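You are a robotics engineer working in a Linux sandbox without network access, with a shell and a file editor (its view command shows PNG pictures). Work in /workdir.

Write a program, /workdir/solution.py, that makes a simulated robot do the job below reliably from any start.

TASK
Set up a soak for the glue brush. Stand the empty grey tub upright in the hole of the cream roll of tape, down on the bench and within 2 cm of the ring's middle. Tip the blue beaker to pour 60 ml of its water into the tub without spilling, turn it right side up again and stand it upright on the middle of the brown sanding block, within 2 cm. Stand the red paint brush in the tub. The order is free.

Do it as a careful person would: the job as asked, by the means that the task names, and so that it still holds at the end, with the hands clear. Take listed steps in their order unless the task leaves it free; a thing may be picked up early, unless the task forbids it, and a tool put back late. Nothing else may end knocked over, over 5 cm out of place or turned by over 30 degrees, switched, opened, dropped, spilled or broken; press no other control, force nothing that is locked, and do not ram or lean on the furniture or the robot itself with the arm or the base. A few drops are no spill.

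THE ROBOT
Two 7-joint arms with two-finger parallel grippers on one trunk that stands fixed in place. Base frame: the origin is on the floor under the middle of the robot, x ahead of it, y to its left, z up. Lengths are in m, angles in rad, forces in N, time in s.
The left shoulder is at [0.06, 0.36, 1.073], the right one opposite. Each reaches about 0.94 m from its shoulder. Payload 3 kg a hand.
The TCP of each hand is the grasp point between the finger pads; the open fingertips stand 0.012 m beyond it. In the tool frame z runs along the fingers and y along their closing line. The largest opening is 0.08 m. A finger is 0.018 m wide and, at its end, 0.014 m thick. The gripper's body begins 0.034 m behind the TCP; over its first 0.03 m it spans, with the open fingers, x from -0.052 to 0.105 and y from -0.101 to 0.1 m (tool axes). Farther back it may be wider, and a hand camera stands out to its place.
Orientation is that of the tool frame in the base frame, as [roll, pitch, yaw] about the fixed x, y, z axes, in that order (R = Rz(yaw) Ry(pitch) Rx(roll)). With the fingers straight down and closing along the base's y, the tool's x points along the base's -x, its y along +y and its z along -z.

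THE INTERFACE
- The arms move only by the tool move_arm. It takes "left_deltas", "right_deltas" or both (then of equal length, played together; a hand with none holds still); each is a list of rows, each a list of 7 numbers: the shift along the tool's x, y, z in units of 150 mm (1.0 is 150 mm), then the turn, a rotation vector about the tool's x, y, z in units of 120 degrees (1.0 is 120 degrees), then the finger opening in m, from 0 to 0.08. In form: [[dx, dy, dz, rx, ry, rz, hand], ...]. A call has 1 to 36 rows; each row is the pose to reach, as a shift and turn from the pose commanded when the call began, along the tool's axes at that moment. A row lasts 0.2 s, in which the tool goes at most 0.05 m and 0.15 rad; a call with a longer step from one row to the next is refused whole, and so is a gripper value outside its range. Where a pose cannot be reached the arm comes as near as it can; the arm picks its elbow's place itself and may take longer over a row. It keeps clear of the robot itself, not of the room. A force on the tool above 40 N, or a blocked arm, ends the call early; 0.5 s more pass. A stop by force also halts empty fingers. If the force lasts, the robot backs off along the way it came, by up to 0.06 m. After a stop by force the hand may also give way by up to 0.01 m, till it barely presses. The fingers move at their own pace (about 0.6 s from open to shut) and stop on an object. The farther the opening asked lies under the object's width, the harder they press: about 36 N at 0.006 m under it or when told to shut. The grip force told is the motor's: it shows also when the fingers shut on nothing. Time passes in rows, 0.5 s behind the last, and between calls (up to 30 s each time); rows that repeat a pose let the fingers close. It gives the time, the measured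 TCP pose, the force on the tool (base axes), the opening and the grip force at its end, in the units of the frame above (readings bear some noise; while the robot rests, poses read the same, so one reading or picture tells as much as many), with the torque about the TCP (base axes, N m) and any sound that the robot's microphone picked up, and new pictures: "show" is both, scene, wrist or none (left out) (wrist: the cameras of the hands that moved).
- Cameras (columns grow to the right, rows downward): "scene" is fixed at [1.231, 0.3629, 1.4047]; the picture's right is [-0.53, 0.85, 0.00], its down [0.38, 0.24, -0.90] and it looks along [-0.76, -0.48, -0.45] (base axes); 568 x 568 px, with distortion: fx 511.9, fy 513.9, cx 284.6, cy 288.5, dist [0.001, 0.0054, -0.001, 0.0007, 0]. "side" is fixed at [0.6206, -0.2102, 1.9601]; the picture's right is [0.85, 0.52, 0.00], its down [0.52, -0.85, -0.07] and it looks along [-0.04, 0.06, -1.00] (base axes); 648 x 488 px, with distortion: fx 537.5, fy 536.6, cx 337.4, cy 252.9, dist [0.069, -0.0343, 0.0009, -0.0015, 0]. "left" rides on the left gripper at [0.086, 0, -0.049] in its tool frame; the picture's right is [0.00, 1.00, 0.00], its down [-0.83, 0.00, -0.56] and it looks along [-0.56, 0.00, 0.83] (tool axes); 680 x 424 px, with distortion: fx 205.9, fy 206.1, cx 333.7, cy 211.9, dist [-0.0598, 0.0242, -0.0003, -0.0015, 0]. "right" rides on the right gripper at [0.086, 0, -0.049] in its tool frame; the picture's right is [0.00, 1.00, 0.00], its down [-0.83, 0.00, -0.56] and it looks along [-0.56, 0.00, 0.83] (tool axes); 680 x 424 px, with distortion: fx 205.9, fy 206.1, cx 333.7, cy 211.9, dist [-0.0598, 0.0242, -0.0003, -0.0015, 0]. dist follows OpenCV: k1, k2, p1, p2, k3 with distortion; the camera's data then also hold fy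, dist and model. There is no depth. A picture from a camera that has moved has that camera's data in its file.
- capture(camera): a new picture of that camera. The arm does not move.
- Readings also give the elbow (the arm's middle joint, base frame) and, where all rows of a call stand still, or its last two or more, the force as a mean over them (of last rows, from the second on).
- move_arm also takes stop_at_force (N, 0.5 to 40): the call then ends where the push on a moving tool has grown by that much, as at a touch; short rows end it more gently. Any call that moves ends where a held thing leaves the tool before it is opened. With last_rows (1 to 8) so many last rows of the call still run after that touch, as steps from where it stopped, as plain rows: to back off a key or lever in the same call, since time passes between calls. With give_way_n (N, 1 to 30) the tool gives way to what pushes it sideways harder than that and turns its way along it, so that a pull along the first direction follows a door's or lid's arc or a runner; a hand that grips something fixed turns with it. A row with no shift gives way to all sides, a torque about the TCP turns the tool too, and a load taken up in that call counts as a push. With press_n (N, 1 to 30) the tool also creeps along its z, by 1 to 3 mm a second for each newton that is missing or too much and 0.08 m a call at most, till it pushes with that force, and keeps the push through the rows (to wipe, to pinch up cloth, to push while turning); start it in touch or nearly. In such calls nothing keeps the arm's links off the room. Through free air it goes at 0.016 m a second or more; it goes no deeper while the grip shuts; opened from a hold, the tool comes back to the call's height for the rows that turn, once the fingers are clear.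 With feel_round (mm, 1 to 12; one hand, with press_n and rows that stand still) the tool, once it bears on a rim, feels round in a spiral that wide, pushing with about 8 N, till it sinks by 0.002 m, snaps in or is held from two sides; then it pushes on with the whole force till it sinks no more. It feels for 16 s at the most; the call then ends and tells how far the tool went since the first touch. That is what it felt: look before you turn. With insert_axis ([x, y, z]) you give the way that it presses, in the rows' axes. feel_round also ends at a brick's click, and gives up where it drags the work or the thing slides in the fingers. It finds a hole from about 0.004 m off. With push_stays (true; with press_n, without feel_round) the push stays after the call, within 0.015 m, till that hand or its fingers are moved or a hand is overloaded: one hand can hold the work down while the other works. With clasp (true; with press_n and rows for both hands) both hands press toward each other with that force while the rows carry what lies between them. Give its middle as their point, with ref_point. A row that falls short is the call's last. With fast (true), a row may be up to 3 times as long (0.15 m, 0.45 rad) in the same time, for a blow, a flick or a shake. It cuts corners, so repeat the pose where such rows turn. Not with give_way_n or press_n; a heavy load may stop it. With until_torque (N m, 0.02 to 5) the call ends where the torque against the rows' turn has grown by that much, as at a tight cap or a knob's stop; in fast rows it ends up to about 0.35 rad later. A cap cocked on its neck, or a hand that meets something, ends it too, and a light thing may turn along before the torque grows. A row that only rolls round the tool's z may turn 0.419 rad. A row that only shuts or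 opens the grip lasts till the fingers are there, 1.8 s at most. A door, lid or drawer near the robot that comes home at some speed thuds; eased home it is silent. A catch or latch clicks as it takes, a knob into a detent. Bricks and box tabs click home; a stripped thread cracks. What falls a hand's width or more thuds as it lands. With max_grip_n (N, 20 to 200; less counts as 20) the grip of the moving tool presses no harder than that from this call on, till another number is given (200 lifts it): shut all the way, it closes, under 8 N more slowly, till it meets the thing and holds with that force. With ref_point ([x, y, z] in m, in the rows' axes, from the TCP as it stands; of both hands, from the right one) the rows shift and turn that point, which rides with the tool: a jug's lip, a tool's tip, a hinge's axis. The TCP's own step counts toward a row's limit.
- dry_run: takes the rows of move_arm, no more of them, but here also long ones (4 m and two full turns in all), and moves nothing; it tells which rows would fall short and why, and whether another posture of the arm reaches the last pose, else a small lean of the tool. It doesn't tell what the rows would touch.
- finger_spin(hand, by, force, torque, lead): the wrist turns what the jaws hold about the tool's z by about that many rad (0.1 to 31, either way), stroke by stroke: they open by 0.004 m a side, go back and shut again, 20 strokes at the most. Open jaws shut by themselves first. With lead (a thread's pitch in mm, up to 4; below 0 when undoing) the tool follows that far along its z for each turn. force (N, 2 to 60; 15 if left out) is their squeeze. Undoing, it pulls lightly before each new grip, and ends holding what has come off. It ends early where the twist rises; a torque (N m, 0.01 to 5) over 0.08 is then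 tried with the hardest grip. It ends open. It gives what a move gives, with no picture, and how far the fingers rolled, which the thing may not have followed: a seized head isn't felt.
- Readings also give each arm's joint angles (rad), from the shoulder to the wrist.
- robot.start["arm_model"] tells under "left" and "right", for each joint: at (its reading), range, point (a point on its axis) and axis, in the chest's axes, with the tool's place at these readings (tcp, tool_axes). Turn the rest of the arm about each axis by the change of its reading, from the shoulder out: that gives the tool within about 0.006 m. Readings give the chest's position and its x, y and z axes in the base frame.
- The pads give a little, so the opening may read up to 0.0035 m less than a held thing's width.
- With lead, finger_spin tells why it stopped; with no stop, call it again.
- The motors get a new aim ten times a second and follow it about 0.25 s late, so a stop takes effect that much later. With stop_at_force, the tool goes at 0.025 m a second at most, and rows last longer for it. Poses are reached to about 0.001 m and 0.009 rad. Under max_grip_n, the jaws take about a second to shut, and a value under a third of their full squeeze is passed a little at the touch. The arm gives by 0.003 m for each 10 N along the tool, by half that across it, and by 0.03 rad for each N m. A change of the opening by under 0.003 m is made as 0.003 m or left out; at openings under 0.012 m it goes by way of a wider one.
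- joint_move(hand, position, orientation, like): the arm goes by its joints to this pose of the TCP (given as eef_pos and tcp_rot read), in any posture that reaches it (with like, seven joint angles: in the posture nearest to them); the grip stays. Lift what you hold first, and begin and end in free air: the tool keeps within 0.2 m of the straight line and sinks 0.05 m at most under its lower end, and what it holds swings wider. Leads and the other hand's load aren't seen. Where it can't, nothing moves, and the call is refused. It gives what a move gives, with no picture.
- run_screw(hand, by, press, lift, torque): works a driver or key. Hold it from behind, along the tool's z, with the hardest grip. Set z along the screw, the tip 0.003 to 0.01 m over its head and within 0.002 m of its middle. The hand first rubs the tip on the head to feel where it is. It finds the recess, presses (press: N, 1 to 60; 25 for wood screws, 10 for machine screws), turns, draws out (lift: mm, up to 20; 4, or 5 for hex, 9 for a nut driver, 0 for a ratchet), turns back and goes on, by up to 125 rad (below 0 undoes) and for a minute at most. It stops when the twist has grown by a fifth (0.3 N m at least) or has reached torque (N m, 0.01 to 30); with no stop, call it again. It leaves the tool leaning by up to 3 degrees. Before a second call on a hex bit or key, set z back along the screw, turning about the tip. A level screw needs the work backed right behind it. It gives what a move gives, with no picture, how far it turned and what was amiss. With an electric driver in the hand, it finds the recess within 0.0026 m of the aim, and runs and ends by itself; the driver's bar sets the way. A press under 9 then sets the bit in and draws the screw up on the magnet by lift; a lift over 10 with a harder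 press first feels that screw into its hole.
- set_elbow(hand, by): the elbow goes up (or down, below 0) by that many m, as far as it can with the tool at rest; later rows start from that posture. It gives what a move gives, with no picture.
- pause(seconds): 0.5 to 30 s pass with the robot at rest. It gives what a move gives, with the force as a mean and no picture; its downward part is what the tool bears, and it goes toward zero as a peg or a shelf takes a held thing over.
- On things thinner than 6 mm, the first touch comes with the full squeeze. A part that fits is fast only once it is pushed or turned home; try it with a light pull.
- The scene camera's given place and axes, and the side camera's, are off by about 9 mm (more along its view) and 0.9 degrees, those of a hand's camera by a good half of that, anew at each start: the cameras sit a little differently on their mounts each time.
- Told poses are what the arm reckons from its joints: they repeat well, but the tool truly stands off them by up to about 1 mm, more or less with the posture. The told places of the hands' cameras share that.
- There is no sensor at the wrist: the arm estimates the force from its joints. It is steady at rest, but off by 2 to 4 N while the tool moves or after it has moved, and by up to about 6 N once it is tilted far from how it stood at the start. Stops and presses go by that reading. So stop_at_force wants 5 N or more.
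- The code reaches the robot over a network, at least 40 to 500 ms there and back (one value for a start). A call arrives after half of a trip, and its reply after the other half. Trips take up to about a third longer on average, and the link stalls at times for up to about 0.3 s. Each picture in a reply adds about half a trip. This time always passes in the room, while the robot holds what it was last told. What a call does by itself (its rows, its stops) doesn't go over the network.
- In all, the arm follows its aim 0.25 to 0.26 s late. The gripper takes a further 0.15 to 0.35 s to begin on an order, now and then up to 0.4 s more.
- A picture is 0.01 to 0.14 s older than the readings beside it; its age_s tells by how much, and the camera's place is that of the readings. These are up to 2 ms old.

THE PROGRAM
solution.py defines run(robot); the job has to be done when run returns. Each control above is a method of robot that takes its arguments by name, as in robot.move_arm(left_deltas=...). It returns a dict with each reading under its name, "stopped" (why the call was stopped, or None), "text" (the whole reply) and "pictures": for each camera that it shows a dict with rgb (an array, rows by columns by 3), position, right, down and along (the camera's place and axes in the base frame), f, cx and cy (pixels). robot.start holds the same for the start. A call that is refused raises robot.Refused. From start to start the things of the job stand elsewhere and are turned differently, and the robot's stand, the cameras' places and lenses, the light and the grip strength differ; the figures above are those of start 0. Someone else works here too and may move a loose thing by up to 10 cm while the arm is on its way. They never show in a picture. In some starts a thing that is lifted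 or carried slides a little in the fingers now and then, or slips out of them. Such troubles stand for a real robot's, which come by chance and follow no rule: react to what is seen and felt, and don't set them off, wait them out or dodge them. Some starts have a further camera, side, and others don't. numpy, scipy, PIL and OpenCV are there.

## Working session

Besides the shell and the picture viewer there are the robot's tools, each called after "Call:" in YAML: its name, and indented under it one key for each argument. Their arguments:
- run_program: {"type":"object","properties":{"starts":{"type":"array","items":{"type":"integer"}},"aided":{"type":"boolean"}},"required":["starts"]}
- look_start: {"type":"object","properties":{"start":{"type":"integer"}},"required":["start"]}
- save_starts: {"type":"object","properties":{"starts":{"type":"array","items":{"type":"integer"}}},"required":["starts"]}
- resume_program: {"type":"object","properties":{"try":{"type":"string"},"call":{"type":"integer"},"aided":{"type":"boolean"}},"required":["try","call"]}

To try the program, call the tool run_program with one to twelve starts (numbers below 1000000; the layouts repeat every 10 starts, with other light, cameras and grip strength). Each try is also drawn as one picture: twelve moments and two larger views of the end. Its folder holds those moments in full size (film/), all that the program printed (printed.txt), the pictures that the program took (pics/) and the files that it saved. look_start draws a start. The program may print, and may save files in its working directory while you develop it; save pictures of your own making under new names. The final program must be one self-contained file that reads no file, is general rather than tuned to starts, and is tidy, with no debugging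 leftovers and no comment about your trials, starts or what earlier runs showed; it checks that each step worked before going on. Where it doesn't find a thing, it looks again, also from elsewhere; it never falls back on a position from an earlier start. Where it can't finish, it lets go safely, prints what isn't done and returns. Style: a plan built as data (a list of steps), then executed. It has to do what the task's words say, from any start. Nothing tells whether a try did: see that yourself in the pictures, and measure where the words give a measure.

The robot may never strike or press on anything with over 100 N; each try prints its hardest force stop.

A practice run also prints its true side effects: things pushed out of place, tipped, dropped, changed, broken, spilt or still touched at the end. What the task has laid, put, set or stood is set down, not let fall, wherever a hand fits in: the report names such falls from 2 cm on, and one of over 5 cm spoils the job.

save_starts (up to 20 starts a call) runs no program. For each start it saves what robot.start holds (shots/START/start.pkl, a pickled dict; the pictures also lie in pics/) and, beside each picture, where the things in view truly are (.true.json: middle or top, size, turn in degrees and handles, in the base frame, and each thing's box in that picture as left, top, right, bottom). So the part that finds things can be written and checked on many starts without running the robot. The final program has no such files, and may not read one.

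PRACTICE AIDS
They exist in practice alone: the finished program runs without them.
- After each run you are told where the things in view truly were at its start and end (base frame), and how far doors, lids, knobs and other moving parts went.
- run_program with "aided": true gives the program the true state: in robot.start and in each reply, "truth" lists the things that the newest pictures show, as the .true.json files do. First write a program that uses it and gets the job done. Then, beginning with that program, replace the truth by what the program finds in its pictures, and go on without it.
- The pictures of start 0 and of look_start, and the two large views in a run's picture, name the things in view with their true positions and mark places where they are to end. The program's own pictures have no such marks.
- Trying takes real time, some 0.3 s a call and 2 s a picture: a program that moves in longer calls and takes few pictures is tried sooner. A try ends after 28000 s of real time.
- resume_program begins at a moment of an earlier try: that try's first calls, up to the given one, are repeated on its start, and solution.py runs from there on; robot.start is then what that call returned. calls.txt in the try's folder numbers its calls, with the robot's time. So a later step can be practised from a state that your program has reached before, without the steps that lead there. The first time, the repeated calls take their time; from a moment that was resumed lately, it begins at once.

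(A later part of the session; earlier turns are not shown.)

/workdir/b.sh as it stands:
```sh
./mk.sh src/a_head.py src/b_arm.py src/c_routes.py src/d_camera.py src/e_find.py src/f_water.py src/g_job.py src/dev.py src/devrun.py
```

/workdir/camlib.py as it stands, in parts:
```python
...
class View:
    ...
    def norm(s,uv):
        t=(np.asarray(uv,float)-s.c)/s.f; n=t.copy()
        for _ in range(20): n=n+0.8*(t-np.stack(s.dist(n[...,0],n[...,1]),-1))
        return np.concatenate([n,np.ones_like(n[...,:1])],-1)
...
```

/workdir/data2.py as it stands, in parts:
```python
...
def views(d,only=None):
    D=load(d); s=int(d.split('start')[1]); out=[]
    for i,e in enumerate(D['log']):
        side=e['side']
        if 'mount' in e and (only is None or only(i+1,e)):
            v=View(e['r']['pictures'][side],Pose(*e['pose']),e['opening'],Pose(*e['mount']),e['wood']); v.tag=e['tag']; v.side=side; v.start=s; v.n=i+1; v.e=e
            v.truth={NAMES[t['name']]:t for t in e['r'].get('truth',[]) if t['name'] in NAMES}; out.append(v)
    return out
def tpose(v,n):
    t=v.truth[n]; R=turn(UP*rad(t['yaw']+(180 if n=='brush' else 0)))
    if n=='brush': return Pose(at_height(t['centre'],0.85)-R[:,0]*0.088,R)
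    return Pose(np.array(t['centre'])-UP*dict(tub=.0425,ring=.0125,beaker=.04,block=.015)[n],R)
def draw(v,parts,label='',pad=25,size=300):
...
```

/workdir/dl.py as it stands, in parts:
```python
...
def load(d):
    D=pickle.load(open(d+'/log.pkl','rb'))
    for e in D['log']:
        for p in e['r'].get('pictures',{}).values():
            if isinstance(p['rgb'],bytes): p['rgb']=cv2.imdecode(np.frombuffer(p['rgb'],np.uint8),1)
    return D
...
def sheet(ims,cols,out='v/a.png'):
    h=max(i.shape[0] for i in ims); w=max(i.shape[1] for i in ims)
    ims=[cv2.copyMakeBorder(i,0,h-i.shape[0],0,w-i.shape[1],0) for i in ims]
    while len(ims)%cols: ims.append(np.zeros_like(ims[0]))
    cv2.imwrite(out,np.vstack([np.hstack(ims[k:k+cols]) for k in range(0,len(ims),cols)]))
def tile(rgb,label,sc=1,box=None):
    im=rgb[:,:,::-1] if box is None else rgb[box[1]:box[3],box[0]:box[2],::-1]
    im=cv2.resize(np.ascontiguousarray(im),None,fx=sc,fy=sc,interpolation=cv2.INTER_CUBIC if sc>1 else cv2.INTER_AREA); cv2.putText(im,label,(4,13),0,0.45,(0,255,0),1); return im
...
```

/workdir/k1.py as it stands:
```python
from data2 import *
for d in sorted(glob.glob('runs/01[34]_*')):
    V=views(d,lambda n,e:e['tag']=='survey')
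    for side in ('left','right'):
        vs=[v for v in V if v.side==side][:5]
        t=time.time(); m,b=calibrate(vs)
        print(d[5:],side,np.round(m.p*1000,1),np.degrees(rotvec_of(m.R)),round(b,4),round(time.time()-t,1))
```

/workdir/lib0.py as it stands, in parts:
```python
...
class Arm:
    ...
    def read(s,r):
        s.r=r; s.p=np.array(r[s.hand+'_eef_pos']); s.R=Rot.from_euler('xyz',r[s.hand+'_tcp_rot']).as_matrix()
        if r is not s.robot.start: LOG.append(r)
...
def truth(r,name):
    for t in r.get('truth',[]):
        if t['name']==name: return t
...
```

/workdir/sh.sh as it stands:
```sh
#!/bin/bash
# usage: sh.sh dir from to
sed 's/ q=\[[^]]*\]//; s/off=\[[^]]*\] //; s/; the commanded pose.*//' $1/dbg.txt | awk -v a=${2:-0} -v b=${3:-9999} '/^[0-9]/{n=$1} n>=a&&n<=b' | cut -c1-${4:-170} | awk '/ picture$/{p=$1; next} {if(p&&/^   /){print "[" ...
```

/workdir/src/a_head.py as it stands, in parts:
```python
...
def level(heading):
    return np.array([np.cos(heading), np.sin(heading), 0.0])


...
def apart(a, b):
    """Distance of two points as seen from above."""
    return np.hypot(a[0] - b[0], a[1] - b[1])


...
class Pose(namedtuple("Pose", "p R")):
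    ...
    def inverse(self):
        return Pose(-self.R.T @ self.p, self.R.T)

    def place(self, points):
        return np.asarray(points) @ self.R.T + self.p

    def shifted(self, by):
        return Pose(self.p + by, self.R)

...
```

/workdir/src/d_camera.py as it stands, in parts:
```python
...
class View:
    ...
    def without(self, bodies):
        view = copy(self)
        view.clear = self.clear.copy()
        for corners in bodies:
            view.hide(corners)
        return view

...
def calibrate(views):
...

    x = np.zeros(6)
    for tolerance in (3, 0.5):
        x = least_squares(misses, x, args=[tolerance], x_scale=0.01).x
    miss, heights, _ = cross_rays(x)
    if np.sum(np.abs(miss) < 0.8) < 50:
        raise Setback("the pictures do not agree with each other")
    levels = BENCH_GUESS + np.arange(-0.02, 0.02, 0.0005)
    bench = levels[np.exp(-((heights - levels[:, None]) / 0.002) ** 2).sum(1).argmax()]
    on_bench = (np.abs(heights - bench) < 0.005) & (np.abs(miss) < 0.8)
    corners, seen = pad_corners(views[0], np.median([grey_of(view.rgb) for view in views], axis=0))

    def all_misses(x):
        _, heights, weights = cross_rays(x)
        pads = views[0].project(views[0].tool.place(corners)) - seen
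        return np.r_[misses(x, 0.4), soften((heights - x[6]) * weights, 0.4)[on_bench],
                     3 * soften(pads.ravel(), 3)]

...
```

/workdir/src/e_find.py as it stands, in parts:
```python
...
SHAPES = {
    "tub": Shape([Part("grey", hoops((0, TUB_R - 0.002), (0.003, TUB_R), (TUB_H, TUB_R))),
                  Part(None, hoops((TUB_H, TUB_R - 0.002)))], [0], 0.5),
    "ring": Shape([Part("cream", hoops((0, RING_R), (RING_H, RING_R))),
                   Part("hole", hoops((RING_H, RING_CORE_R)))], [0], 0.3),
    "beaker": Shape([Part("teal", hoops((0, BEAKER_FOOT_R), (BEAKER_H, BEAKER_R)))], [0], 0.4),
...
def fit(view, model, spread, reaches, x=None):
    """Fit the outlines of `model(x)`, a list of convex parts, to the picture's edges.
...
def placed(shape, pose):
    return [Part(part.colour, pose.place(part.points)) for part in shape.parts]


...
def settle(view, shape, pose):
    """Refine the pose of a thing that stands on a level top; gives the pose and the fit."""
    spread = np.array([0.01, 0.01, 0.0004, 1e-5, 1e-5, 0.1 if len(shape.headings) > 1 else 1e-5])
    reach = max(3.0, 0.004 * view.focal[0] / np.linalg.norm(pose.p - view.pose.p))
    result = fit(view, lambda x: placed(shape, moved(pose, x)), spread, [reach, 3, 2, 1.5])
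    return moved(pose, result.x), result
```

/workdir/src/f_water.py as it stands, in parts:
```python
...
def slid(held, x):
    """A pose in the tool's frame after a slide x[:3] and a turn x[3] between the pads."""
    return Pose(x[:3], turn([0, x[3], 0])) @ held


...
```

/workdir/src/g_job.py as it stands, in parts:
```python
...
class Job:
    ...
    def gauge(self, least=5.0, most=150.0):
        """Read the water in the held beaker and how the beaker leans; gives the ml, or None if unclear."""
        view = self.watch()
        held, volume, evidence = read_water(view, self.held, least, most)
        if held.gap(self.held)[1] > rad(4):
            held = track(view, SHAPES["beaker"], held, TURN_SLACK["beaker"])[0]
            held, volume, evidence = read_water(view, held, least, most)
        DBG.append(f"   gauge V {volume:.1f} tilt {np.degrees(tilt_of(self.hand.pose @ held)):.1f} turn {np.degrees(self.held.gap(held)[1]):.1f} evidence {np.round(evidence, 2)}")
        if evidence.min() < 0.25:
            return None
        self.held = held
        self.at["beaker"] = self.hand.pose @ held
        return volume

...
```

View /workdir/v/a.png

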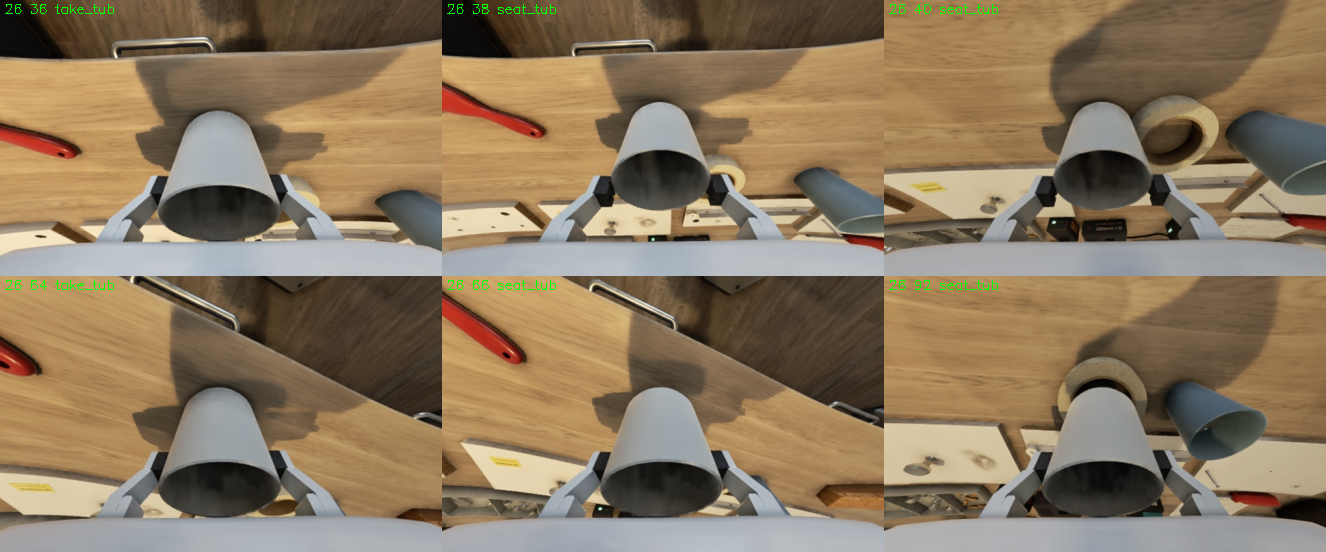

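```bash
cd /workdir && cat > ev.py <<'E'
# truth events: when things moved while not held
from dl import *
N={'glue tub':'tub','masking tape':'ring','water beaker':'beaker','sanding block':'block','paint brush':'brush'}
for d in sorted(sum([glob.glob('runs/'+a) for a in sys.argv[1:]],[])):
    D=pickle.load(open(d+'/log.pkl','rb')); last={}; print(d)
    for i,e in enumerate(D['log']):
        g=e['r'].get(e['side']+'_gripper_force',0)
        for t in e['r'].get('truth',[]):
            if t['name'] in N and 'mount' in e:
                n=N[t['name']]; c=np.array(t['centre'])
                held=np.linalg.norm(c-e['pose'][0])<0.09 and e['opening']<0.077 and abs(e['opening']-.045)>.002
                if n in last and not held and not last[n][3] and (np.linalg.norm(c-last[n][0])>0.003 or abs((t['yaw']-last[n][1]+180)%360-180)>4):
                    print(f"  {n} moved between {last[n][2]} and {i+1} ({e['tag']}): {np.round((c-last[n][0])*1000)} turn {t['yaw']-last[n][1]:.0f}")
                last[n]=(c,t['yaw'],i+1,held)
E
python3 ev.py '01[34]_*'; ./sh.sh runs/014_start22 100 160 | grep -v "let_go\| brush r"
```

```text
runs/013_start20
  brush moved between 132 and 134 (take_brush): [-67.   3.   0.] turn -4
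runs/014_start21
runs/014_start22
runs/014_start23
  tub moved between 60 and 62 (take_tub): [34. 40.  0.] turn 3
runs/014_start24
runs/014_start25
runs/014_start26
  ring moved between 38 and 40 (seat_tub): [19. 90.  0.] turn 338
runs/014_start27
  tub moved between 30 and 32 (take_tub): [ 51. -38.   0.] turn -1
runs/014_start28
runs/014_start29
  tub moved between 30 and 32 (take_tub): [18. 84.  0.] turn 4
100 take_brush l t=164.3 [0.4999 0.4502 1.1503] o=0.0801 g=0.1 F=[0.3, -0.3, -0.5] []
101 take_brush r t=166.5 [ 0.6652 -0.0133  1.0493] o=0.0801 g=0.1 F=[-1.0, -1.3, -2.1] []
[102]   spot tub again [ 0.663  -0.0146  0.8499] support 0.90 seen 1.00 moved 1.9
103 take_brush r t=168.5 [ 0.5964 -0.35    1.0498] o=0.0801 g=0.0 F=[1.1, 0.8, -1.7] []
[104]   spot brush again [ 0.5971 -0.3485  0.8496] support 0.80 seen 1.00 moved 1.9
105 take_brush r t=174.7 [ 0.7369 -0.3379  1.0644] o=0.0801 g=0.0 F=[-0.3, -2.1, -1.8] []
[106]   spot brush again [ 0.5964 -0.3497  0.8495] support 0.77 seen 1.00 moved 1.4
107 take_brush r t=176.9 [ 0.7368 -0.3397  0.9539] o=0.0801 g=0.0 F=[0.4, -0.6, 0.7] []
[108]   spot brush again [ 0.5964 -0.3497  0.8502] support 0.72 seen 1.00 moved 0.0
109 take_brush r t=178.4 [ 0.7371 -0.3408  0.8945] o=0.0801 g=0.1 F=[0.8, 0.7, 1.4] []
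[110]   spot brush again [ 0.5971 -0.3503  0.8507] support 0.62 seen 1.00 moved 0.9
   spot brush search [ 0.5944 -0.3255  0.8498] score 0.11 support 0.60 seen 0.51
SETBACK the brush has been moved
[115]   spot tub again [ 0.6634 -0.0142  0.8496] support 0.74 seen 1.00 moved 0.6
   leaning 0.00
[117]   spot tub again [ 0.6629 -0.0149  0.8495] support 0.77 seen 1.00 moved 0.9
   leaning 0.00
118 take_brush r t=194.0 [ 0.6628 -0.0149  1.0495] o=0.0801 g=0.1 F=[1.2, -1.0, -0.3] []
[119]   spot tub again [ 0.6629 -0.0144  0.8497] support 0.88 seen 1.00 moved 0.6
120 take_brush r t=196.2 [ 0.5941 -0.3256  1.0496] o=0.0801 g=0.0 F=[0.0, -0.3, 0.2] []
[121]   spot brush again [ 0.5928 -0.3268  0.8497] support 0.30 seen 1.00 moved 2.0
   spot brush search [ 0.597  -0.349   0.8495] score 0.43 support 0.79 seen 1.00
122 take_brush r t=202.4 [ 0.7374 -0.338   1.0647] o=0.0801 g=0.0 F=[0.0, -0.6, -0.9] []
[123]   spot brush again [ 0.5963 -0.3491  0.8496] support 0.80 seen 1.00 moved 0.7
124 take_brush r t=204.6 [ 0.7369 -0.3392  0.9538] o=0.0801 g=0.0 F=[0.8, -1.3, 0.6] []
[125]   spot brush again [ 0.5964 -0.3496  0.8499] support 0.68 seen 1.00 moved 0.5
126 take_brush r t=206.1 [ 0.7367 -0.3402  0.894 ] o=0.0801 g=0.2 F=[0.1, -1.2, -0.1] []
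[127]   spot brush again [ 0.5975 -0.3504  0.8506] support 0.62 seen 1.00 moved 1.3
   spot brush search [ 0.6003 -0.3265  0.8499] score 0.11 support 0.55 seen 0.50
SETBACK the brush has been moved
[132]   spot tub again [ 0.6634 -0.0146  0.8496] support 0.74 seen 1.00 moved 0.5
   leaning 0.00
[134]   spot tub again [ 0.6628 -0.0141  0.8496] support 0.71 seen 1.00 moved 0.8
   leaning 0.00
135 take_brush r t=221.6 [ 0.6629 -0.0137  1.0495] o=0.0801 g=0.1 F=[0.2, -1.5, 0.6] []
[136]   spot tub again [ 0.663  -0.0142  0.8498] support 0.89 seen 1.00 moved 0.3
137 take_brush r t=223.8 [ 0.6    -0.3268  1.0497] o=0.0801 g=0.0 F=[1.4, -1.3, -0.2] []
[138]   spot brush again [ 0.6018 -0.3274  0.8496] support 0.30 seen 1.00 moved 1.8
   spot brush search [ 0.5973 -0.3488  0.8496] score 0.48 support 0.81 seen 1.00
139 take_brush r t=230.0 [ 0.7376 -0.3377  1.0646] o=0.0801 g=0.1 F=[-0.4, -0.9, 0.6] []
[140]   spot brush again [ 0.5963 -0.349   0.8496] support 0.80 seen 1.00 moved 1.0
141 take_brush r t=232.2 [ 0.7367 -0.3396  0.9542] o=0.0801 g=0.2 F=[-0.9, -1.8, 0.9] []
[142]   spot brush again [ 0.5967 -0.3495  0.8498] support 0.66 seen 1.00 moved 0.7
143 take_brush r t=233.7 [ 0.7375 -0.34    0.8942] o=0.0801 g=0.1 F=[0.6, -1.5, 1.1] []
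[144]   spot brush again [ 0.5974 -0.3499  0.8505] support 0.62 seen 1.00 moved 0.8
   spot brush search [ 0.5991 -0.3268  0.8498] score 0.10 support 0.55 seen 0.52
SETBACK the brush has been moved
[149]   spot tub again [ 0.6631 -0.0143  0.8496] support 0.77 seen 1.00 moved 0.1
   leaning 0.00
[151]   spot tub again [ 0.6629 -0.0148  0.8494] support 0.73 seen 1.00 moved 0.6
   leaning 0.00
152 take_brush r t=249.2 [ 0.663  -0.0148  1.0496] o=0.0801 g=0.0 F=[1.0, -1.1, 0.6] []
[153]   spot tub again [ 0.663  -0.0145  0.8498] support 0.88 seen 1.00 moved 0.4
154 take_brush r t=252.0 [ 0.5996 -0.3263  1.0498] o=0.0801 g=0.0 F=[0.7, -1.5, -1.1] []
[155]   spot brush again [ 0.5996 -0.3267  0.8496] support 0.27 seen 1.00 moved 0.5
   spot brush search [ 0.5972 -0.349   0.8496] score 0.48 support 0.80 seen 1.00
156 take_brush r t=259.0 [ 0.7375 -0.3385  1.0634] o=0.0801 g=0.2 F=[0.6, -0.3, 0.2] []
[157]   spot brush again [ 0.5966 -0.3492  0.8495] support 0.83 seen 1.00 moved 0.6
158 take_brush r t=261.2 [ 0.7373 -0.3396  0.9538] o=0.0801 g=0.0 F=[0.1, 0.2, 0.6] []
[159]   spot brush again [ 0.5966 -0.3497  0.8498] support 0.74 seen 1.00 moved 0.5
160 take_brush r t=262.7 [ 0.7374 -0.3397  0.8943] o=0.0801 g=0.0 F=[-0.1, -1.1, -0.3] []
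```

```bash
cd /workdir && for s in 21 22 23 25 26 27 28 29; do echo "== $s"; ./sh.sh runs/014_start$s | grep "gauge\|SETBACK\|watch beaker" | sed 's/watch beaker/w/; s/ turn 0.0 support/ s/; s/evidence //' | tr -s ' ' | awk '/gauge/{print p $0; p=""; next} /SETBACK/{print p; p=""; print substr($0,1,60); next} {if(p)print p; p=$0}'; done
```

```text
== 21
[75] w [-52.4 -1.1 35.4] s 0.86
SETBACK the left arm was stopped: stopped in row 16 (left ha
[91] w [-53.1 -1.5 36.3] s 0.86
[93] w [-52.9 -1.3 36.4] s 0.88 gauge V 84.9 tilt 0.3 turn 0.5 [0.56 0.45]
[96] w [-53.7 -1.6 35.5] s 0.86 gauge V 85.6 tilt 0.3 turn 0.7 [0.58 0.44]
[98] w [-54.1 -1.6 35.8] s 0.93
[99] w [-54.1 -1.6 35.8] s 0.93 gauge V 87.0 tilt 51.7 turn 6.0 [0.71 0.31]
[101] w [-56.9 -3.6 30.8] s 0.92 gauge V 50.1 tilt 63.9 turn 6.9 [0.48 0.44]
[103] w [-54.7 -1.3 36.6] s 0.96 gauge V 33.7 tilt 69.8 turn 0.1 [0.53 0.52]
[105] w [-54.3 -1.2 36.8] s 0.96 gauge V 25.7 tilt 72.7 turn 0.2 [0.43 0.57]
[108] w [-53.1 -1. 36.1] s 0.88 gauge V 28.2 tilt 0.2 turn 0.2 [0.42 0.22]
[110] w [-53.3 -1.4 37.7] s 0.82
[113] w [-52.5 -0.9 36.9] s 0.72 gauge V 24.8 tilt 0.6 turn 0.7 [0.6 0.32]
== 22
[66] w [-52.1 -1.5 35.7] s 0.87
[68] w [-52.4 -2. 35.5] s 0.88 gauge V 93.3 tilt 0.2 turn 0.5 [0.55 0.42]
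[71] w [-52.5 -1.9 35.2] s 0.87 gauge V 93.4 tilt 0.5 turn 0.6 [0.58 0.43]
[73] w [-53.2 -1.6 35.6] s 0.93
[74] w [-53.3 -1.6 35.7] s 0.94 gauge V 92.7 tilt 49.2 turn 5.1 [0.77 0.27]
[76] w [-55.7 -2.9 31. ] s 0.97 gauge V 56.1 tilt 61.9 turn 5.9 [0.45 0.45]
[78] w [-53.4 -1.1 36.6] s 0.91 gauge V 38.4 tilt 67.7 turn 0.1 [0.52 0.52]
[80] w [-53.1 -1.3 37.1] s 0.87 gauge V 31.9 tilt 69.4 turn 0.1 [0.54 0.57]
[83] w [-52. -0.9 36.2] s 0.85 gauge V 34.7 tilt 0.6 turn 0.6 [0.39 0.33]
[85] w [-52.1 -1.9 36.7] s 0.89
[88] w [-52.7 -2.1 36.5] s 0.92 gauge V 31.3 tilt 0.3 turn 0.7 [0.63 0.34]

SETBACK the brush has been moved

SETBACK the brush has been moved

SETBACK the brush has been moved
== 23

SETBACK the tub has been moved
[119] w [-54.1 0.9 36.3] s 0.77
[121] w [-54.5 0.8 36.3] s 0.80 gauge V 85.0 tilt 0.3 turn 0.5 [0.57 0.55]
[124] w [-54.5 -0.2 36.7] s 0.81 gauge V 84.8 tilt 0.6 turn 0.7 [0.62 0.51]
[126] w [-54. 0.1 36.3] s 0.93
[127] w [-53.9 0.1 36.4] s 0.93 gauge V 80.5 tilt 52.7 turn 6.6 [0.67 0.37]
[129] w [-56.8 -2.1 30.9] s 0.92 gauge V 49.9 tilt 64.3 turn 6.7 [0.46 0.42]
[131] w [-53.9 -0.5 36.6] s 0.86 gauge V 32.3 tilt 70.4 turn 0.3 [0.53 0.55]
[133] w [-54. -0.4 36.8] s 0.83 gauge V 26.0 tilt 72.7 turn 0.2 [0.49 0.56]
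[136] w [-54.6 -0.2 38. ] s 0.97 gauge V 29.3 tilt 0.9 turn 1.4 [0.44 0.4 ]
[138] w [-53.7 1.6 37.1] s 0.85
[141] w [-54.1 1.6 37.1] s 0.79 gauge V 25.1 tilt 0.2 turn 0.7 [0.63 0.42]
== 25

SETBACK the right arm was stopped: stopped in row 7 (right h
[90] w [-52.7 -0.3 36.2] s 0.91
[92] w [-52.9 -0.2 36.4] s 0.78 gauge V 83.0 tilt 0.3 turn 0.4 [0.53 0.49]
[95] w [-53.1 -0.3 36.6] s 0.90 gauge V 85.4 tilt 0.4 turn 0.6 [0.57 0.47]
[97] w [-52.7 -0. 36.6] s 0.95
[98] w [-52.7 -0. 36.6] s 0.93 gauge V 81.3 tilt 50.1 turn 3.5 [0.8 0.37]
[100] w [-53.3 -0.2 36.5] s 0.82 gauge V 33.9 tilt 69.4 turn 0.4 [0.55 0.54]
[102] w [-53.3 -0.1 36.8] s 0.81 gauge V 25.6 tilt 72.2 turn 0.1 [0.48 0.62]
[105] w [-50.9 -0.1 36. ] s 0.83 gauge V 14.3 tilt 2.7 turn 3.8 [0.39 0.47]
[107] w [-51.7 -1.1 34.7] s 0.94
[110] w [-51.5 -1.6 35. ] s 0.83 gauge V 20.7 tilt 0.2 turn 0.2 [0.7 0.5]
== 26

SETBACK the ring has been moved

SETBACK the right arm was stopped: stopped in row 7 (right h
[118] w [-52.1 -1.6 35.7] s 0.87
[120] w [-52.6 -1.7 35.4] s 0.78 gauge V 85.5 tilt 0.4 turn 0.6 [0.55 0.47]
[123] w [-52.9 -0.9 35.5] s 0.88 gauge V 87.3 tilt 0.5 turn 0.5 [0.57 0.47]
[125] w [-53. -0.4 36.2] s 0.97
[126] w [-53. -0.4 36.1] s 0.98 gauge V 81.9 tilt 51.4 turn 6.6 [0.6 0.33]
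[128] w [-55.7 -3.2 31.5] s 0.85 gauge V 49.8 tilt 63.7 turn 6.6 [0.4 0.47]
[130] w [-53.9 -0.9 36.7] s 0.91 gauge V 31.0 tilt 69.4 turn 0.2 [0.53 0.52]
[132] w [-53.3 -0.7 37.5] s 0.94 gauge V 27.9 tilt 70.5 turn 0.3 [0.54 0.58]
[135] w [-52.3 -0.8 36.4] s 0.91 gauge V 32.0 tilt 0.3 turn 0.3 [0.37 0.31]
[137] w [-52.3 -1.7 36.6] s 0.91
[140] w [-48.9 -1.9 35.6] s 0.90 gauge V 24.9 tilt 2.3 turn 3.1 [0.65 0.31]
== 27

SETBACK the tub has been moved
[86] w [-53.8 0.7 37.5] s 0.92
[88] w [-53.5 1.2 37.5] s 0.96 gauge V 97.2 tilt 0.3 turn 0.3 [0.59 0.42]
[91] w [-53.6 0.4 37.4] s 0.85 gauge V 97.7 tilt 0.4 turn 0.1 [0.62 0.38]
[93] w [-52.9 0.5 38.3] s 0.88
[94] w [-52.9 0.5 38.3] s 0.88 gauge V 88.7 tilt 50.8 turn 7.4 [0.64 0.34]
[96] w [-56.7 0.7 30.5] s 0.83 gauge V 71.7 tilt 58.1 turn 7.7 [0.28 0.33]
[98] w [-53.1 0.6 38.6] s 0.81 gauge V 48.8 tilt 64.1 turn 0.6 [0.48 0.44]
[100] w [-53.3 1.1 38.7] s 0.82 gauge V 39.5 tilt 67.2 turn 0.2 [0.54 0.51]
[102] w [-53.3 0.6 38.8] s 0.77 gauge V 39.2 tilt 67.7 turn 0.3 [0.6 0.53]
[105] w [-53. 0.5 38.1] s 0.86 gauge V 41.2 tilt 0.5 turn 0.5 [0.46 0.33]
[107] w [-52.2 0.5 38.9] s 0.96
[110] w [-52.1 0.5 38.9] s 0.94 gauge V 41.2 tilt 0.9 turn 1.2 [0.64 0.68]
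== 28
[66] w [-53.8 1. 37.2] s 0.82
[68] w [-53.2 1. 37.2] s 0.83 gauge V 83.5 tilt 0.3 turn 0.4 [0.52 0.43]
[71] w [-50.9 0.3 36.4] s 0.88 gauge V 84.8 tilt 1.4 turn 2.6 [0.54 0.45]
[73] w [-50.5 -1.4 35.7] s 0.93
[74] w [-50.4 -1.4 35.6] s 0.93 gauge V 78.8 tilt 50.7 turn 3.9 [0.72 0.43]
[76] w [-50.9 -1.3 35.3] s 0.89 gauge V 32.0 tilt 69.8 turn 0.5 [0.48 0.51]
[78] w [-51. -1.3 36.1] s 0.89 gauge V 24.4 tilt 72.5 turn 0.1 [0.48 0.57]
[81] w [-50.9 -1.1 37.2] s 0.84 gauge V 24.5 tilt 0.1 turn 0.2 [0.4 0.32]
[83] w [-50.5 -0.7 36.4] s 0.76
[86] w [-48. -0.7 34.8] s 0.91 gauge V 21.9 tilt 0.9 turn 1.1 [0.68 0.23]
== 29

SETBACK the tub has been moved
[83] w [-53.1 1.5 36.5] s 0.79
SETBACK the left arm was stopped: stopped in row 17 (left ha
[97] w [-53.6 1.7 35.9] s 0.84
[99] w [-53.8 1.8 36.1] s 0.85 gauge V 97.6 tilt 0.3 turn 0.4 [0.51 0.51]
[102] w [-52.9 1.2 36.6] s 0.80 gauge V 96.4 tilt 0.3 turn 0.1 [0.54 0.47]
[104] w [-53. 0.7 35.9] s 0.91
[105] w [-53. 0.7 35.9] s 0.93 gauge V 96.5 tilt 49.7 turn 7.1 [0.62 0.26]
[107] w [-56. -1.9 30.1] s 0.78 gauge V 65.8 tilt 60.3 turn 7.4 [0.31 0.33]
[109] w [-53.1 0.9 35.8] s 0.79 gauge V 44.7 tilt 66.2 turn 0.1 [0.5 0.5]
[111] w [-53. 0.5 35.9] s 0.80 gauge V 34.1 tilt 68.6 turn 0.1 [0.51 0.56]
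[114] w [-52.9 1.2 37. ] s 0.82 gauge V 31.9 tilt 0.9 turn 0.9 [0.31 0.48]
[116] w [-53.8 2.1 36.4] s 0.78
[119] w [-53.6 2.1 35.9] s 0.76 gauge V 34.5 tilt 0.2 turn 0.4 [0.64 0.65]
```

```bash
cd /workdir && python3 - <<'E'
s=open('src/d_camera.py').read()
s=s.replace("""    bench = levels[np.exp(-((heights - levels[:, None]) / 0.002) ** 2).sum(1).argmax()]
""","""    crowd = np.exp(-((heights - levels[:, None]) / 0.002) ** 2).sum(1)
    global CROWD; CROWD = crowd
    bench = levels[(crowd == ndimage.maximum_filter(crowd, 17)) & (crowd > 0.3 * crowd.max())][0]
""")
open('src/d_camera.py','w').write(s)
E
sed -i 's/,round(time.time()-t,1))/,CROWD[::4].astype(int))/' k1.py && python3 k1.py
cat > k2.py <<'E'
from data2 import *
V=views('runs/014_start26',lambda n,e:n in(36,38,40))
held=V[0].tool.inverse()@tpose(V[0],'tub'); print(held.p)
for v in V[1:]:
    print('true mid',v.tool.inverse().place(v.truth['tub']['centre']))
    for x in [-.012,0,.012]:
        for z in [-.012,0,.012,.024]:
            t=time.time()
            r=fit(v.in_hand,lambda x:placed(SHAPES['tub'],v.tool@slid(held,x)),np.array([.01,.001,.01,.1]),[9,5,2.9,2,1.5],np.array([x,0,z,0.]))
            print(x,z,r.x*1000,round(r.support,2),round(time.time()-t,2))
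E
python3 k2.py
```

```text
[-0.   -0.    0.07]
true mid [ 0.   -0.    0.05]
-0.012 -0.012 [ -1.33   0.45 -13.63  40.41] 0.45 0.05
-0.012 0 [ -5.66  -0.15   0.08 144.11] 0.31 0.04
-0.012 0.012 [-1.8   0.38  6.3  59.81] 0.31 0.04
-0.012 0.024 [-0.83  0.55 15.85 55.17] 0.45 0.04
0 -0.012 [-0.35  0.38 -9.39 21.3 ] 0.45 0.04
0 0 [-0.08  0.39  2.   15.72] 0.38 0.04
0 0.012 [-0.69  0.44 15.57 50.71] 0.46 0.04
0 0.024 [  0.35   0.42  25.72 -11.9 ] 0.75 0.04
0.012 -0.012 [ 11.59   0.68 -11.75  14.94] 0.27 0.05
0.012 0 [  8.31   0.6    2.77 -24.07] 0.26 0.05
0.012 0.012 [  5.03   0.31  17.   -60.53] 0.45 0.04
0.012 0.024 [  0.34   0.43  25.73 -11.97] 0.75 0.04
true mid [ 0.   -0.    0.05]
-0.012 -0.012 [ -7.96   0.06  -6.5  170.87] 0.42 0.05
-0.012 0 [ -2.7    0.55  -1.97 102.33] 0.36 0.05
-0.012 0.012 [-2.18 -0.12  8.44 95.72] 0.39 0.04
-0.012 0.024 [-0.36  0.2  15.03 68.82] 0.48 0.04
0 -0.012 [-0.35  0.17 -9.94 37.85] 0.54 0.04
0 0 [ 0.79  0.24 -0.57 11.08] 0.47 0.05
0 0.012 [ 0.34  0.25 12.53 35.09] 0.46 0.04
0 0.024 [ 0.88  0.26 25.44 -6.59] 0.78 0.04
0.012 -0.012 [ 12.19  -0.48 -11.87  19.02] 0.34 0.05
0.012 0 [  8.58  -2.33   2.44 -11.77] 0.34 0.05
0.012 0.012 [  6.11   0.04  15.86 -59.  ] 0.46 0.04
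0.012 0.024 [  1.62   0.19  25.71 -31.13] 0.67 0.04Traceback (most recent call last):
  File "/workdir/k1.py", line 7, in <module>
    print(d[5:],side,np.round(m.p*1000,1),np.degrees(rotvec_of(m.R)),round(b,4),CROWD[::4].astype(int))
                                                                                ^^^^^
NameError: name 'CROWD' is not defined
```

```bash
cd /workdir && sed -i 's/CROWD\[/sys.modules["data2"].CROWD[/' k1.py && python3 k1.py; for n in tub beaker brush; do echo $n; grep -h "watch $n" runs/01[34]_*/dbg.txt | awk '{print $NF}' | sort -n | tr '\n' ' '; echo; done;  for n in tub ring beaker block brush; do echo $n; grep -h "spot $n again" $(ls runs/01[34]_*/dbg.txt | grep -v "start2[34]") | sed 's/.*support //' | awk '{print $1}' | sort -n | head -30| tr '\n' ' '; echo; done
```

```text
013_start20 left [ -3.4  -3.1 -13.1] [-0.21 -0.11 -0.12] 0.8506 [  0   1   3   3   2   2   6  12  23 102 356 473 211  51  15   8   6   5   7   8]
013_start20 right [0.2 1.8 6. ] [-0.66 -0.49 -0.25] 0.85 [  1   1   1   1   4   7  12  15  28  87 134  99  50  25  17  26  41  33  20   9]
014_start21 left [2.3 0.4 3.4] [ 0.03 -0.54  0.  ] 0.851 [  3   1   1   1   1   2   4   9  36 125 284 274 113  36  12   7  15  17  15  11]
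014_start21 right [1.8 2.9 5. ] [ 0.19  0.35 -0.58] 0.8496 [  2   0   0   1   0   3   8  23  84 248 306 144  47  28  19  33  47  30   9   5]
014_start22 left [ 0.1 -5.5 -9.3] [-0.34 -0.31 -0.29] 0.8498 [ 0  0  0  0  0  0  3  6 13 33 66 56 24 10  7  7 11 12  4  4]
014_start22 right [-0.8  5.6  9.8] [-0.49  0.7  -0.53] 0.8494 [  0   1   2   2   2   7  15  49 165 279 207  88  38  28  38  40  31  24  17   9]
014_start23 left [ 7.9 -1.2  5.1] [-0.04 -0.06  0.05] 0.8502 [  0   0   1   3   2   3   7  10  30 140 349 311 105  31  12   8  15  17  11  10]
014_start23 right [2.1 1.6 2.1] [-0.27  0.61  0.7 ] 0.8505 [ 1  0  0  1  1  2  5 14 38 67 75 53 35 25 40 77 52 20 14  8]
014_start24 left [ -1.1  -4.7 -10.3] [ 0.11  0.52 -0.4 ] 0.8496 [  0   1   1   2   5   5   7  23  74 163 154  62  16   6   7   7   9  12   9   7]
014_start24 right [-0.9  3.3 -3.8] [-0.34 -0.58 -0.21] 0.8498 [ 1  2  3  2  2  4  7 13 33 55 52 36 21 17 33 69 51 23 10  6]
014_start25 left [ 3.1  2.1 -8. ] [-0.64  0.36  0.23] 0.8511 [  0   0   0   0   0   0   1   5  16  42 129 241 169  58  20   8   5   4   3   3]
014_start25 right [3.  1.3 5. ] [ 0.04 -0.37 -0.11] 0.8505 [ 0  0  0  1  4  5  4  8 20 39 51 36 19 16 17 16 10  7  8  4]
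014_start26 left [ 1.7 -0.9 -3.7] [-0.36  0.68  0.12] 0.8503 [  0   1   1   0   1   2   4   5  15  45 105 112  53  23  11   7  11  14  13  10]
014_start26 right [ 0.2  1.7 -9.3] [-0.63 -0.16  0.74] 0.8495 [  0   0   0   1   1   2   6  24  88 251 287 124  47  34  43  84  98  54  22  12]
014_start27 left [-3.4 -1.9  0.1] [-0.28 -0.15  0.48] 0.8507 [  0   2   1   0   0   2   3   4  15  47 104 115  57  20   9  10  18  22  12   5]
014_start27 right [-1.4 -0.4  6.2] [-0.38  0.52 -0.2 ] 0.8495 [  1   1   1   2   3   2   4  10  31  91 117  64  35  23  25  54 105  82  31  13]
014_start28 left [ 3.4  0.4 -0.8] [-0.01  0.12  0.07] 0.8511 [  0   0   0   0   1   1   1   5  15  35  90 118  71  25   8   5   5  10  11   4]
014_start28 right [ 2.2 -5.1 13.9] [-0.11  0.54 -0.55] 0.8501 [  0   0   1   3   5   8  16  27  79 252 324 153  44  19  15  27  37  22  13   7]
014_start29 left [-2.3 -0.5  9.2] [-0.22 -0.25 -0.27] 0.8511 [  2   0   1   4   4   5   5   6  31 102 230 264 136  44  18   9   9  10   6   5]
014_start29 right [-3.  -0.6  1.7] [-0.78 -0.19  0.42] 0.8502 [  1   3   5   4   5   9  13  17  44 107 152 105  49  27  18  22  30  23  10   5]
tub
0.44 0.55 0.70 0.71 0.71 0.71 0.72 0.72 0.73 0.73 0.73 0.73 0.74 0.74 0.75 0.75 0.75 0.76 0.77 0.77 0.77 0.77 0.77 0.78 0.79 0.80 0.80 0.80 0.80 0.80 0.80 0.80 0.81 0.82 0.82 0.83 0.84 0.85 0.85 0.86 0.87 0.90 0.90 0.90 0.92 
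beaker
0.72 0.72 0.76 0.76 0.77 0.77 0.78 0.78 0.78 0.78 0.79 0.79 0.79 0.79 0.80 0.80 0.80 0.81 0.81 0.81 0.81 0.82 0.82 0.82 0.82 0.82 0.83 0.83 0.83 0.83 0.83 0.83 0.83 0.83 0.84 0.84 0.84 0.85 0.85 0.85 0.85 0.85 0.85 0.85 0.86 0.86 0.86 0.86 0.86 0.87 0.87 0.87 0.87 0.88 0.88 0.88 0.88 0.88 0.88 0.88 0.89 0.89 0.89 0.90 0.90 0.91 0.91 0.91 0.91 0.91 0.91 0.91 0.92 0.92 0.92 0.92 0.92 0.93 0.93 0.93 0.93 0.93 0.93 0.93 0.93 0.93 0.93 0.94 0.94 0.94 0.94 0.95 0.96 0.96 0.96 0.96 0.97 0.97 0.97 0.98 
brush
0.48 0.50 0.51 0.52 0.52 0.55 0.55 0.55 0.55 0.57 0.57 0.57 0.57 0.57 0.57 0.57 0.58 0.58 0.58 0.60 0.60 0.60 0.61 0.62 0.64 0.64 0.66 0.71 
tub
0.19 0.19 0.24 0.24 0.35 0.63 0.67 0.67 0.68 0.69 0.70 0.70 0.71 0.71 0.72 0.73 0.73 0.73 0.73 0.73 0.74 0.74 0.74 0.74 0.75 0.75 0.75 0.75 0.76 0.76 
ring
0.29 0.47 0.47 0.49 0.50 0.68 0.69 0.69 0.70 0.70 0.70 0.70 0.71 0.72 0.73 0.74 0.76 0.77 0.77 0.83 0.85 0.85 0.87 0.87 0.89 0.91 0.94 0.94 0.95 0.95 
beaker
0.28 0.67 0.69 0.69 0.74 0.76 0.82 0.82 0.83 0.84 0.85 0.85 0.85 0.86 0.86 0.86 0.86 0.87 0.87 0.87 0.88 0.89 0.89 0.89 0.89 0.91 0.91 0.92 0.92 0.92 
block
0.55 0.55 0.65 0.71 0.73 0.73 0.73 0.74 0.76 0.78 0.80 0.80 0.82 0.83 0.87 0.90 
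brush
0.18 0.27 0.30 0.30 0.31 0.60 0.62 0.62 0.62 0.64 0.64 0.64 0.65 0.66 0.66 0.67 0.68 0.69 0.69 0.70 0.71 0.71 0.72 0.72 0.72 0.72 0.74 0.74 0.76 0.76 
```

```bash
cd /workdir && sed -i '/global CROWD/d; s/crowd > 0.3 \* crowd.max()/crowd > 0.2 * crowd.max()/' src/d_camera.py; for s in 013_start20 014_start2{1,2,5,6,7,8,9}; do ./sh.sh runs/$s | grep -A1 -E "spot (ring|block) again.*support 0\.[2-5]" | grep spot | sed "s/^/$s /"; done
cat > k3.py <<'E'
# settle support at true and stale poses, on all logged views
from data2 import *
rng=np.random.default_rng(0)
res={}
for d in sorted(glob.glob('runs/01[34]_*')):
    if d[-2:] in('23','24'): continue
    dbg=open(d+'/dbg.txt').read().split('\n'); want={}
    for l in dbg:
        if l.endswith('picture'): n=int(l.split()[0])
        if 'again' in l: want[n]=l.split()[1]
    for v in views(d,lambda n,e:n in want):
        name=want[v.n]
        if name not in v.truth: continue
        T=tpose(v,name)
        w=v.without(part.points[::3] for o in {'tub','beaker'}-{name} if o in v.truth for part in placed(SHAPES[o],tpose(v,o)))
        for k in range(3):
            dist=[0.012,0.025,0.06][k]
            g=T.shifted(dist*level(rng.uniform(0,7)))
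            p,r=settle(w,SHAPES[name],g)
            if apart(p.p,T.p)>0.004 and r.seen>.3: res.setdefault((name,k),[]).append((round(float(r.support),2),d[-2:],v.n))
for k in sorted(res): print(k,len(res[k]),sorted(res[k])[::-1][:6])
E
python3 k3.py
```

```text
014_start21    spot ring again [0.6807 0.0394 0.8502] support 0.47 seen 0.59 moved 2.3
014_start21    spot ring search [0.6807 0.0398 0.8502] score 0.15 support 0.48 seen 0.58
014_start21    spot ring again [0.6806 0.0406 0.8502] support 0.49 seen 0.60 moved 0.8
014_start21    spot ring search [0.6806 0.0406 0.8503] score 0.17 support 0.49 seen 0.60
014_start21    spot ring again [0.6807 0.0399 0.8501] support 0.47 seen 0.60 moved 0.7
014_start21    spot ring search [0.6807 0.0399 0.8501] score 0.17 support 0.49 seen 0.60
014_start21    spot ring again [0.6809 0.04   0.8501] support 0.50 seen 0.58 moved 0.2
014_start21    spot ring search [0.6807 0.0406 0.8502] score 0.15 support 0.52 seen 0.58
014_start22 [97]   spot block again [0.7496 0.3678 0.8496] support 0.55 seen 0.55 moved 3.2
014_start22    spot block search [0.7576 0.3662 0.8495] score 0.15 support 0.75 seen 0.49
014_start26    spot ring again [ 0.7056 -0.1139  0.8497] support 0.29 seen 0.61 moved 1.7
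014_start26    spot ring search [ 0.7239 -0.0225  0.8497] score 0.31 support 0.90 seen 0.76
014_start29 [128]   spot block again [0.8031 0.4389 0.8505] support 0.55 seen 0.77 moved 3.4
014_start29    spot block search [0.8026 0.4387 0.8504] score 0.29 support 0.56 seen 0.76
('beaker', 0) 43 [(0.55, '28', 93), (0.54, '22', 95), (0.48, '26', 114), (0.47, '25', 80), (0.46, '28', 58), (0.46, '28', 56)]
('beaker', 1) 48 [(0.46, '26', 147), (0.45, '26', 108), (0.44, '28', 93), (0.4, '22', 56), (0.39, '28', 56), (0.38, '27', 73)]
('beaker', 2) 48 [(0.44, '22', 62), (0.38, '26', 110), (0.36, '27', 78), (0.36, '26', 108), (0.36, '22', 56), (0.35, '26', 112)]
('block', 0) 16 [(0.78, '28', 83), (0.71, '28', 95), (0.69, '27', 107), (0.67, '26', 149), (0.66, '29', 116), (0.64, '20', 99)]
('block', 1) 16 [(0.69, '28', 95), (0.69, '22', 97), (0.6, '25', 119), (0.6, '20', 99), (0.58, '27', 107), (0.55, '21', 122)]
('block', 2) 16 [(0.58, '20', 86), (0.46, '25', 107), (0.44, '29', 116), (0.44, '22', 97), (0.41, '28', 95), (0.41, '22', 85)]
('brush', 0) 52 [(0.7, '26', 158), (0.65, '29', 137), (0.65, '20', 130), (0.64, '26', 156), (0.64, '20', 145), (0.61, '21', 129)]
('brush', 1) 52 [(0.49, '20', 145), (0.48, '25', 132), (0.47, '21', 129), (0.47, '20', 106), (0.45, '27', 133), (0.45, '21', 131)]
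('brush', 2) 52 [(0.46, '20', 128), (0.42, '26', 156), (0.39, '27', 133), (0.37, '20', 108), (0.33, '25', 126), (0.33, '22', 104)]
('ring', 0) 37 [(0.5, '21', 25), (0.48, '20', 52), (0.44, '20', 40), (0.39, '25', 75), (0.38, '25', 66), (0.34, '28', 42)]
('ring', 1) 43 [(0.43, '22', 40), (0.42, '28', 40), (0.42, '26', 103), (0.41, '25', 46), (0.37, '25', 48), (0.36, '26', 50)]
('ring', 2) 39 [(0.34, '26', 76), (0.33, '25', 46), (0.32, '20', 24), (0.3, '29', 41), (0.3, '25', 66), (0.3, '25', 48)]
('tub', 0) 99 [(0.49, '28', 126), (0.46, '20', 50), (0.42, '25', 150), (0.42, '25', 124), (0.42, '20', 143), (0.41, '20', 141)]
('tub', 1) 104 [(0.46, '20', 124), (0.45, '26', 180), (0.39, '29', 159), (0.39, '29', 30), (0.39, '26', 101), (0.39, '22', 115)]
('tub', 2) 104 [(0.41, '27', 93), (0.41, '26', 125), (0.39, '25', 50), (0.37, '22', 73), (0.36, '25', 56), (0.35, '27', 45)]
```

```bash
cd /workdir && ./sh.sh runs/014_start21 36 56; cat > k4.py <<'E'
from data2 import *
V=views('runs/014_start21',lambda n,e:e['tag']=='seat_tub')[1:]
ims=[]
for v in V[:2]:
    T=tpose(v,'ring'); w=v.without(p.points[::3] for p in placed(SHAPES['tub'],tpose(v,'tub')))
    p,r=settle(w,SHAPES['ring'],T); print(p.p*1000,T.p*1000,r.support)
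    ims+= [tile(v.rgb,'',3.3,[260,50,400,190]),draw(w,placed(SHAPES['ring'],T),'true',size=460),draw(w,placed(SHAPES['ring'],p),'fit',size=460)]
sheet(ims,3)
E
python3 k4.py
```

```text
[36]   spot tub again [ 0.752  -0.1958  0.8497] support 0.76 seen 1.00 moved 0.2
37 take_tub r t=62.2 [ 0.7516 -0.1959  0.9584] o=0.0799 g=0.0 F=[-0.4, -1.7, 1.9] []
38 take_tub r t=64.5 [ 0.7517 -0.1955  0.9166] o=0.0799 g=0.1 F=[-0.6, 0.2, 1.8] []
39 take_tub r t=66.1 [ 0.7516 -0.1955  0.9166] o=0.0749 g=39.2 F=[-1.7, -0.4, 1.6] []
[40]   watch tub [-0.7  0.6 66.5] turn 0.2 support 0.75
41 seat_tub r t=68.6 [ 0.752  -0.1965  0.962 ] o=0.0749 g=39.1 F=[-0.8, -1.1, -1.8] []
[42]   watch tub [-0.6  0.6 66.8] turn 0.0 support 0.77
43 seat_tub r t=72.7 [0.6798 0.0374 0.9617] o=0.0749 g=39.5 F=[0.2, -2.3, -1.8] []
[44]   watch tub [-0.8  0.6 67. ] turn 0.9 support 0.73
   spot ring again [0.6807 0.0394 0.8502] support 0.47 seen 0.59 moved 2.3
   spot ring search [0.6807 0.0398 0.8502] score 0.15 support 0.48 seen 0.58
45 seat_tub r t=74.7 [0.6822 0.039  0.9491] o=0.0749 g=38.8 F=[-1.9, 0.6, -0.2] []
[46]   watch tub [-0.7  0.4 66.4] turn 0.8 support 0.76
   spot ring again [0.6806 0.0406 0.8502] support 0.49 seen 0.60 moved 0.8
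   spot ring search [0.6806 0.0406 0.8503] score 0.17 support 0.49 seen 0.60
47 seat_tub r t=77.2 [0.6825 0.04   0.9415] o=0.0749 g=39.0 F=[-1.0, -1.7, -0.8] ["stopped in row 2 (right hand): the force on the tool changed by as much as was asked
48 seat_tub r t=78.7 [0.6812 0.0396 0.956 ] o=0.0749 g=38.7 F=[0.3, 0.3, -4.5] []
[49]   watch tub [-1.1  0.3 66. ] turn 0.5 support 0.73
   spot ring again [0.6807 0.0399 0.8501] support 0.47 seen 0.60 moved 0.7
   spot ring search [0.6807 0.0399 0.8501] score 0.17 support 0.49 seen 0.60
50 seat_tub r t=80.3 [0.6802 0.0391 0.9481] o=0.0749 g=38.3 F=[-1.2, -0.7, 0.2] []
[51]   watch tub [-1.1  0.7 66.6] turn 0.2 support 0.75
   spot ring again [0.6809 0.04   0.8501] support 0.50 seen 0.58 moved 0.2
   spot ring search [0.6807 0.0406 0.8502] score 0.15 support 0.52 seen 0.58
52 seat_tub r t=82.3 [0.678  0.038  0.9246] o=0.0749 g=38.7 F=[-2.2, -0.9, -0.5] []
53 seat_tub r t=84.5 [0.6788 0.0388 0.9168] o=0.0749 g=38.7 F=[-3.5, -0.6, 4.5] []
54 seat_tub r t=86.3 [0.6787 0.0387 0.9167] o=0.0799 g=0.1 F=[-2.2, -0.1, -0.3] []
55 seat_tub r t=88.5 [0.6788 0.0388 0.9537] o=0.0799 g=0.0 F=[-1.9, -1.0, -1.4] []
56 seat_tub r t=90.6 [0.6785 0.0395 1.049 ] o=0.0799 g=0.1 F=[0.6, -1.0, -2.1] []
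[677.62  38.91 849.81] [678.   38.  849.5] 0.973404255319149
[677.82  39.09 849.72] [678.   38.  849.5] 0.9804878048780488
```

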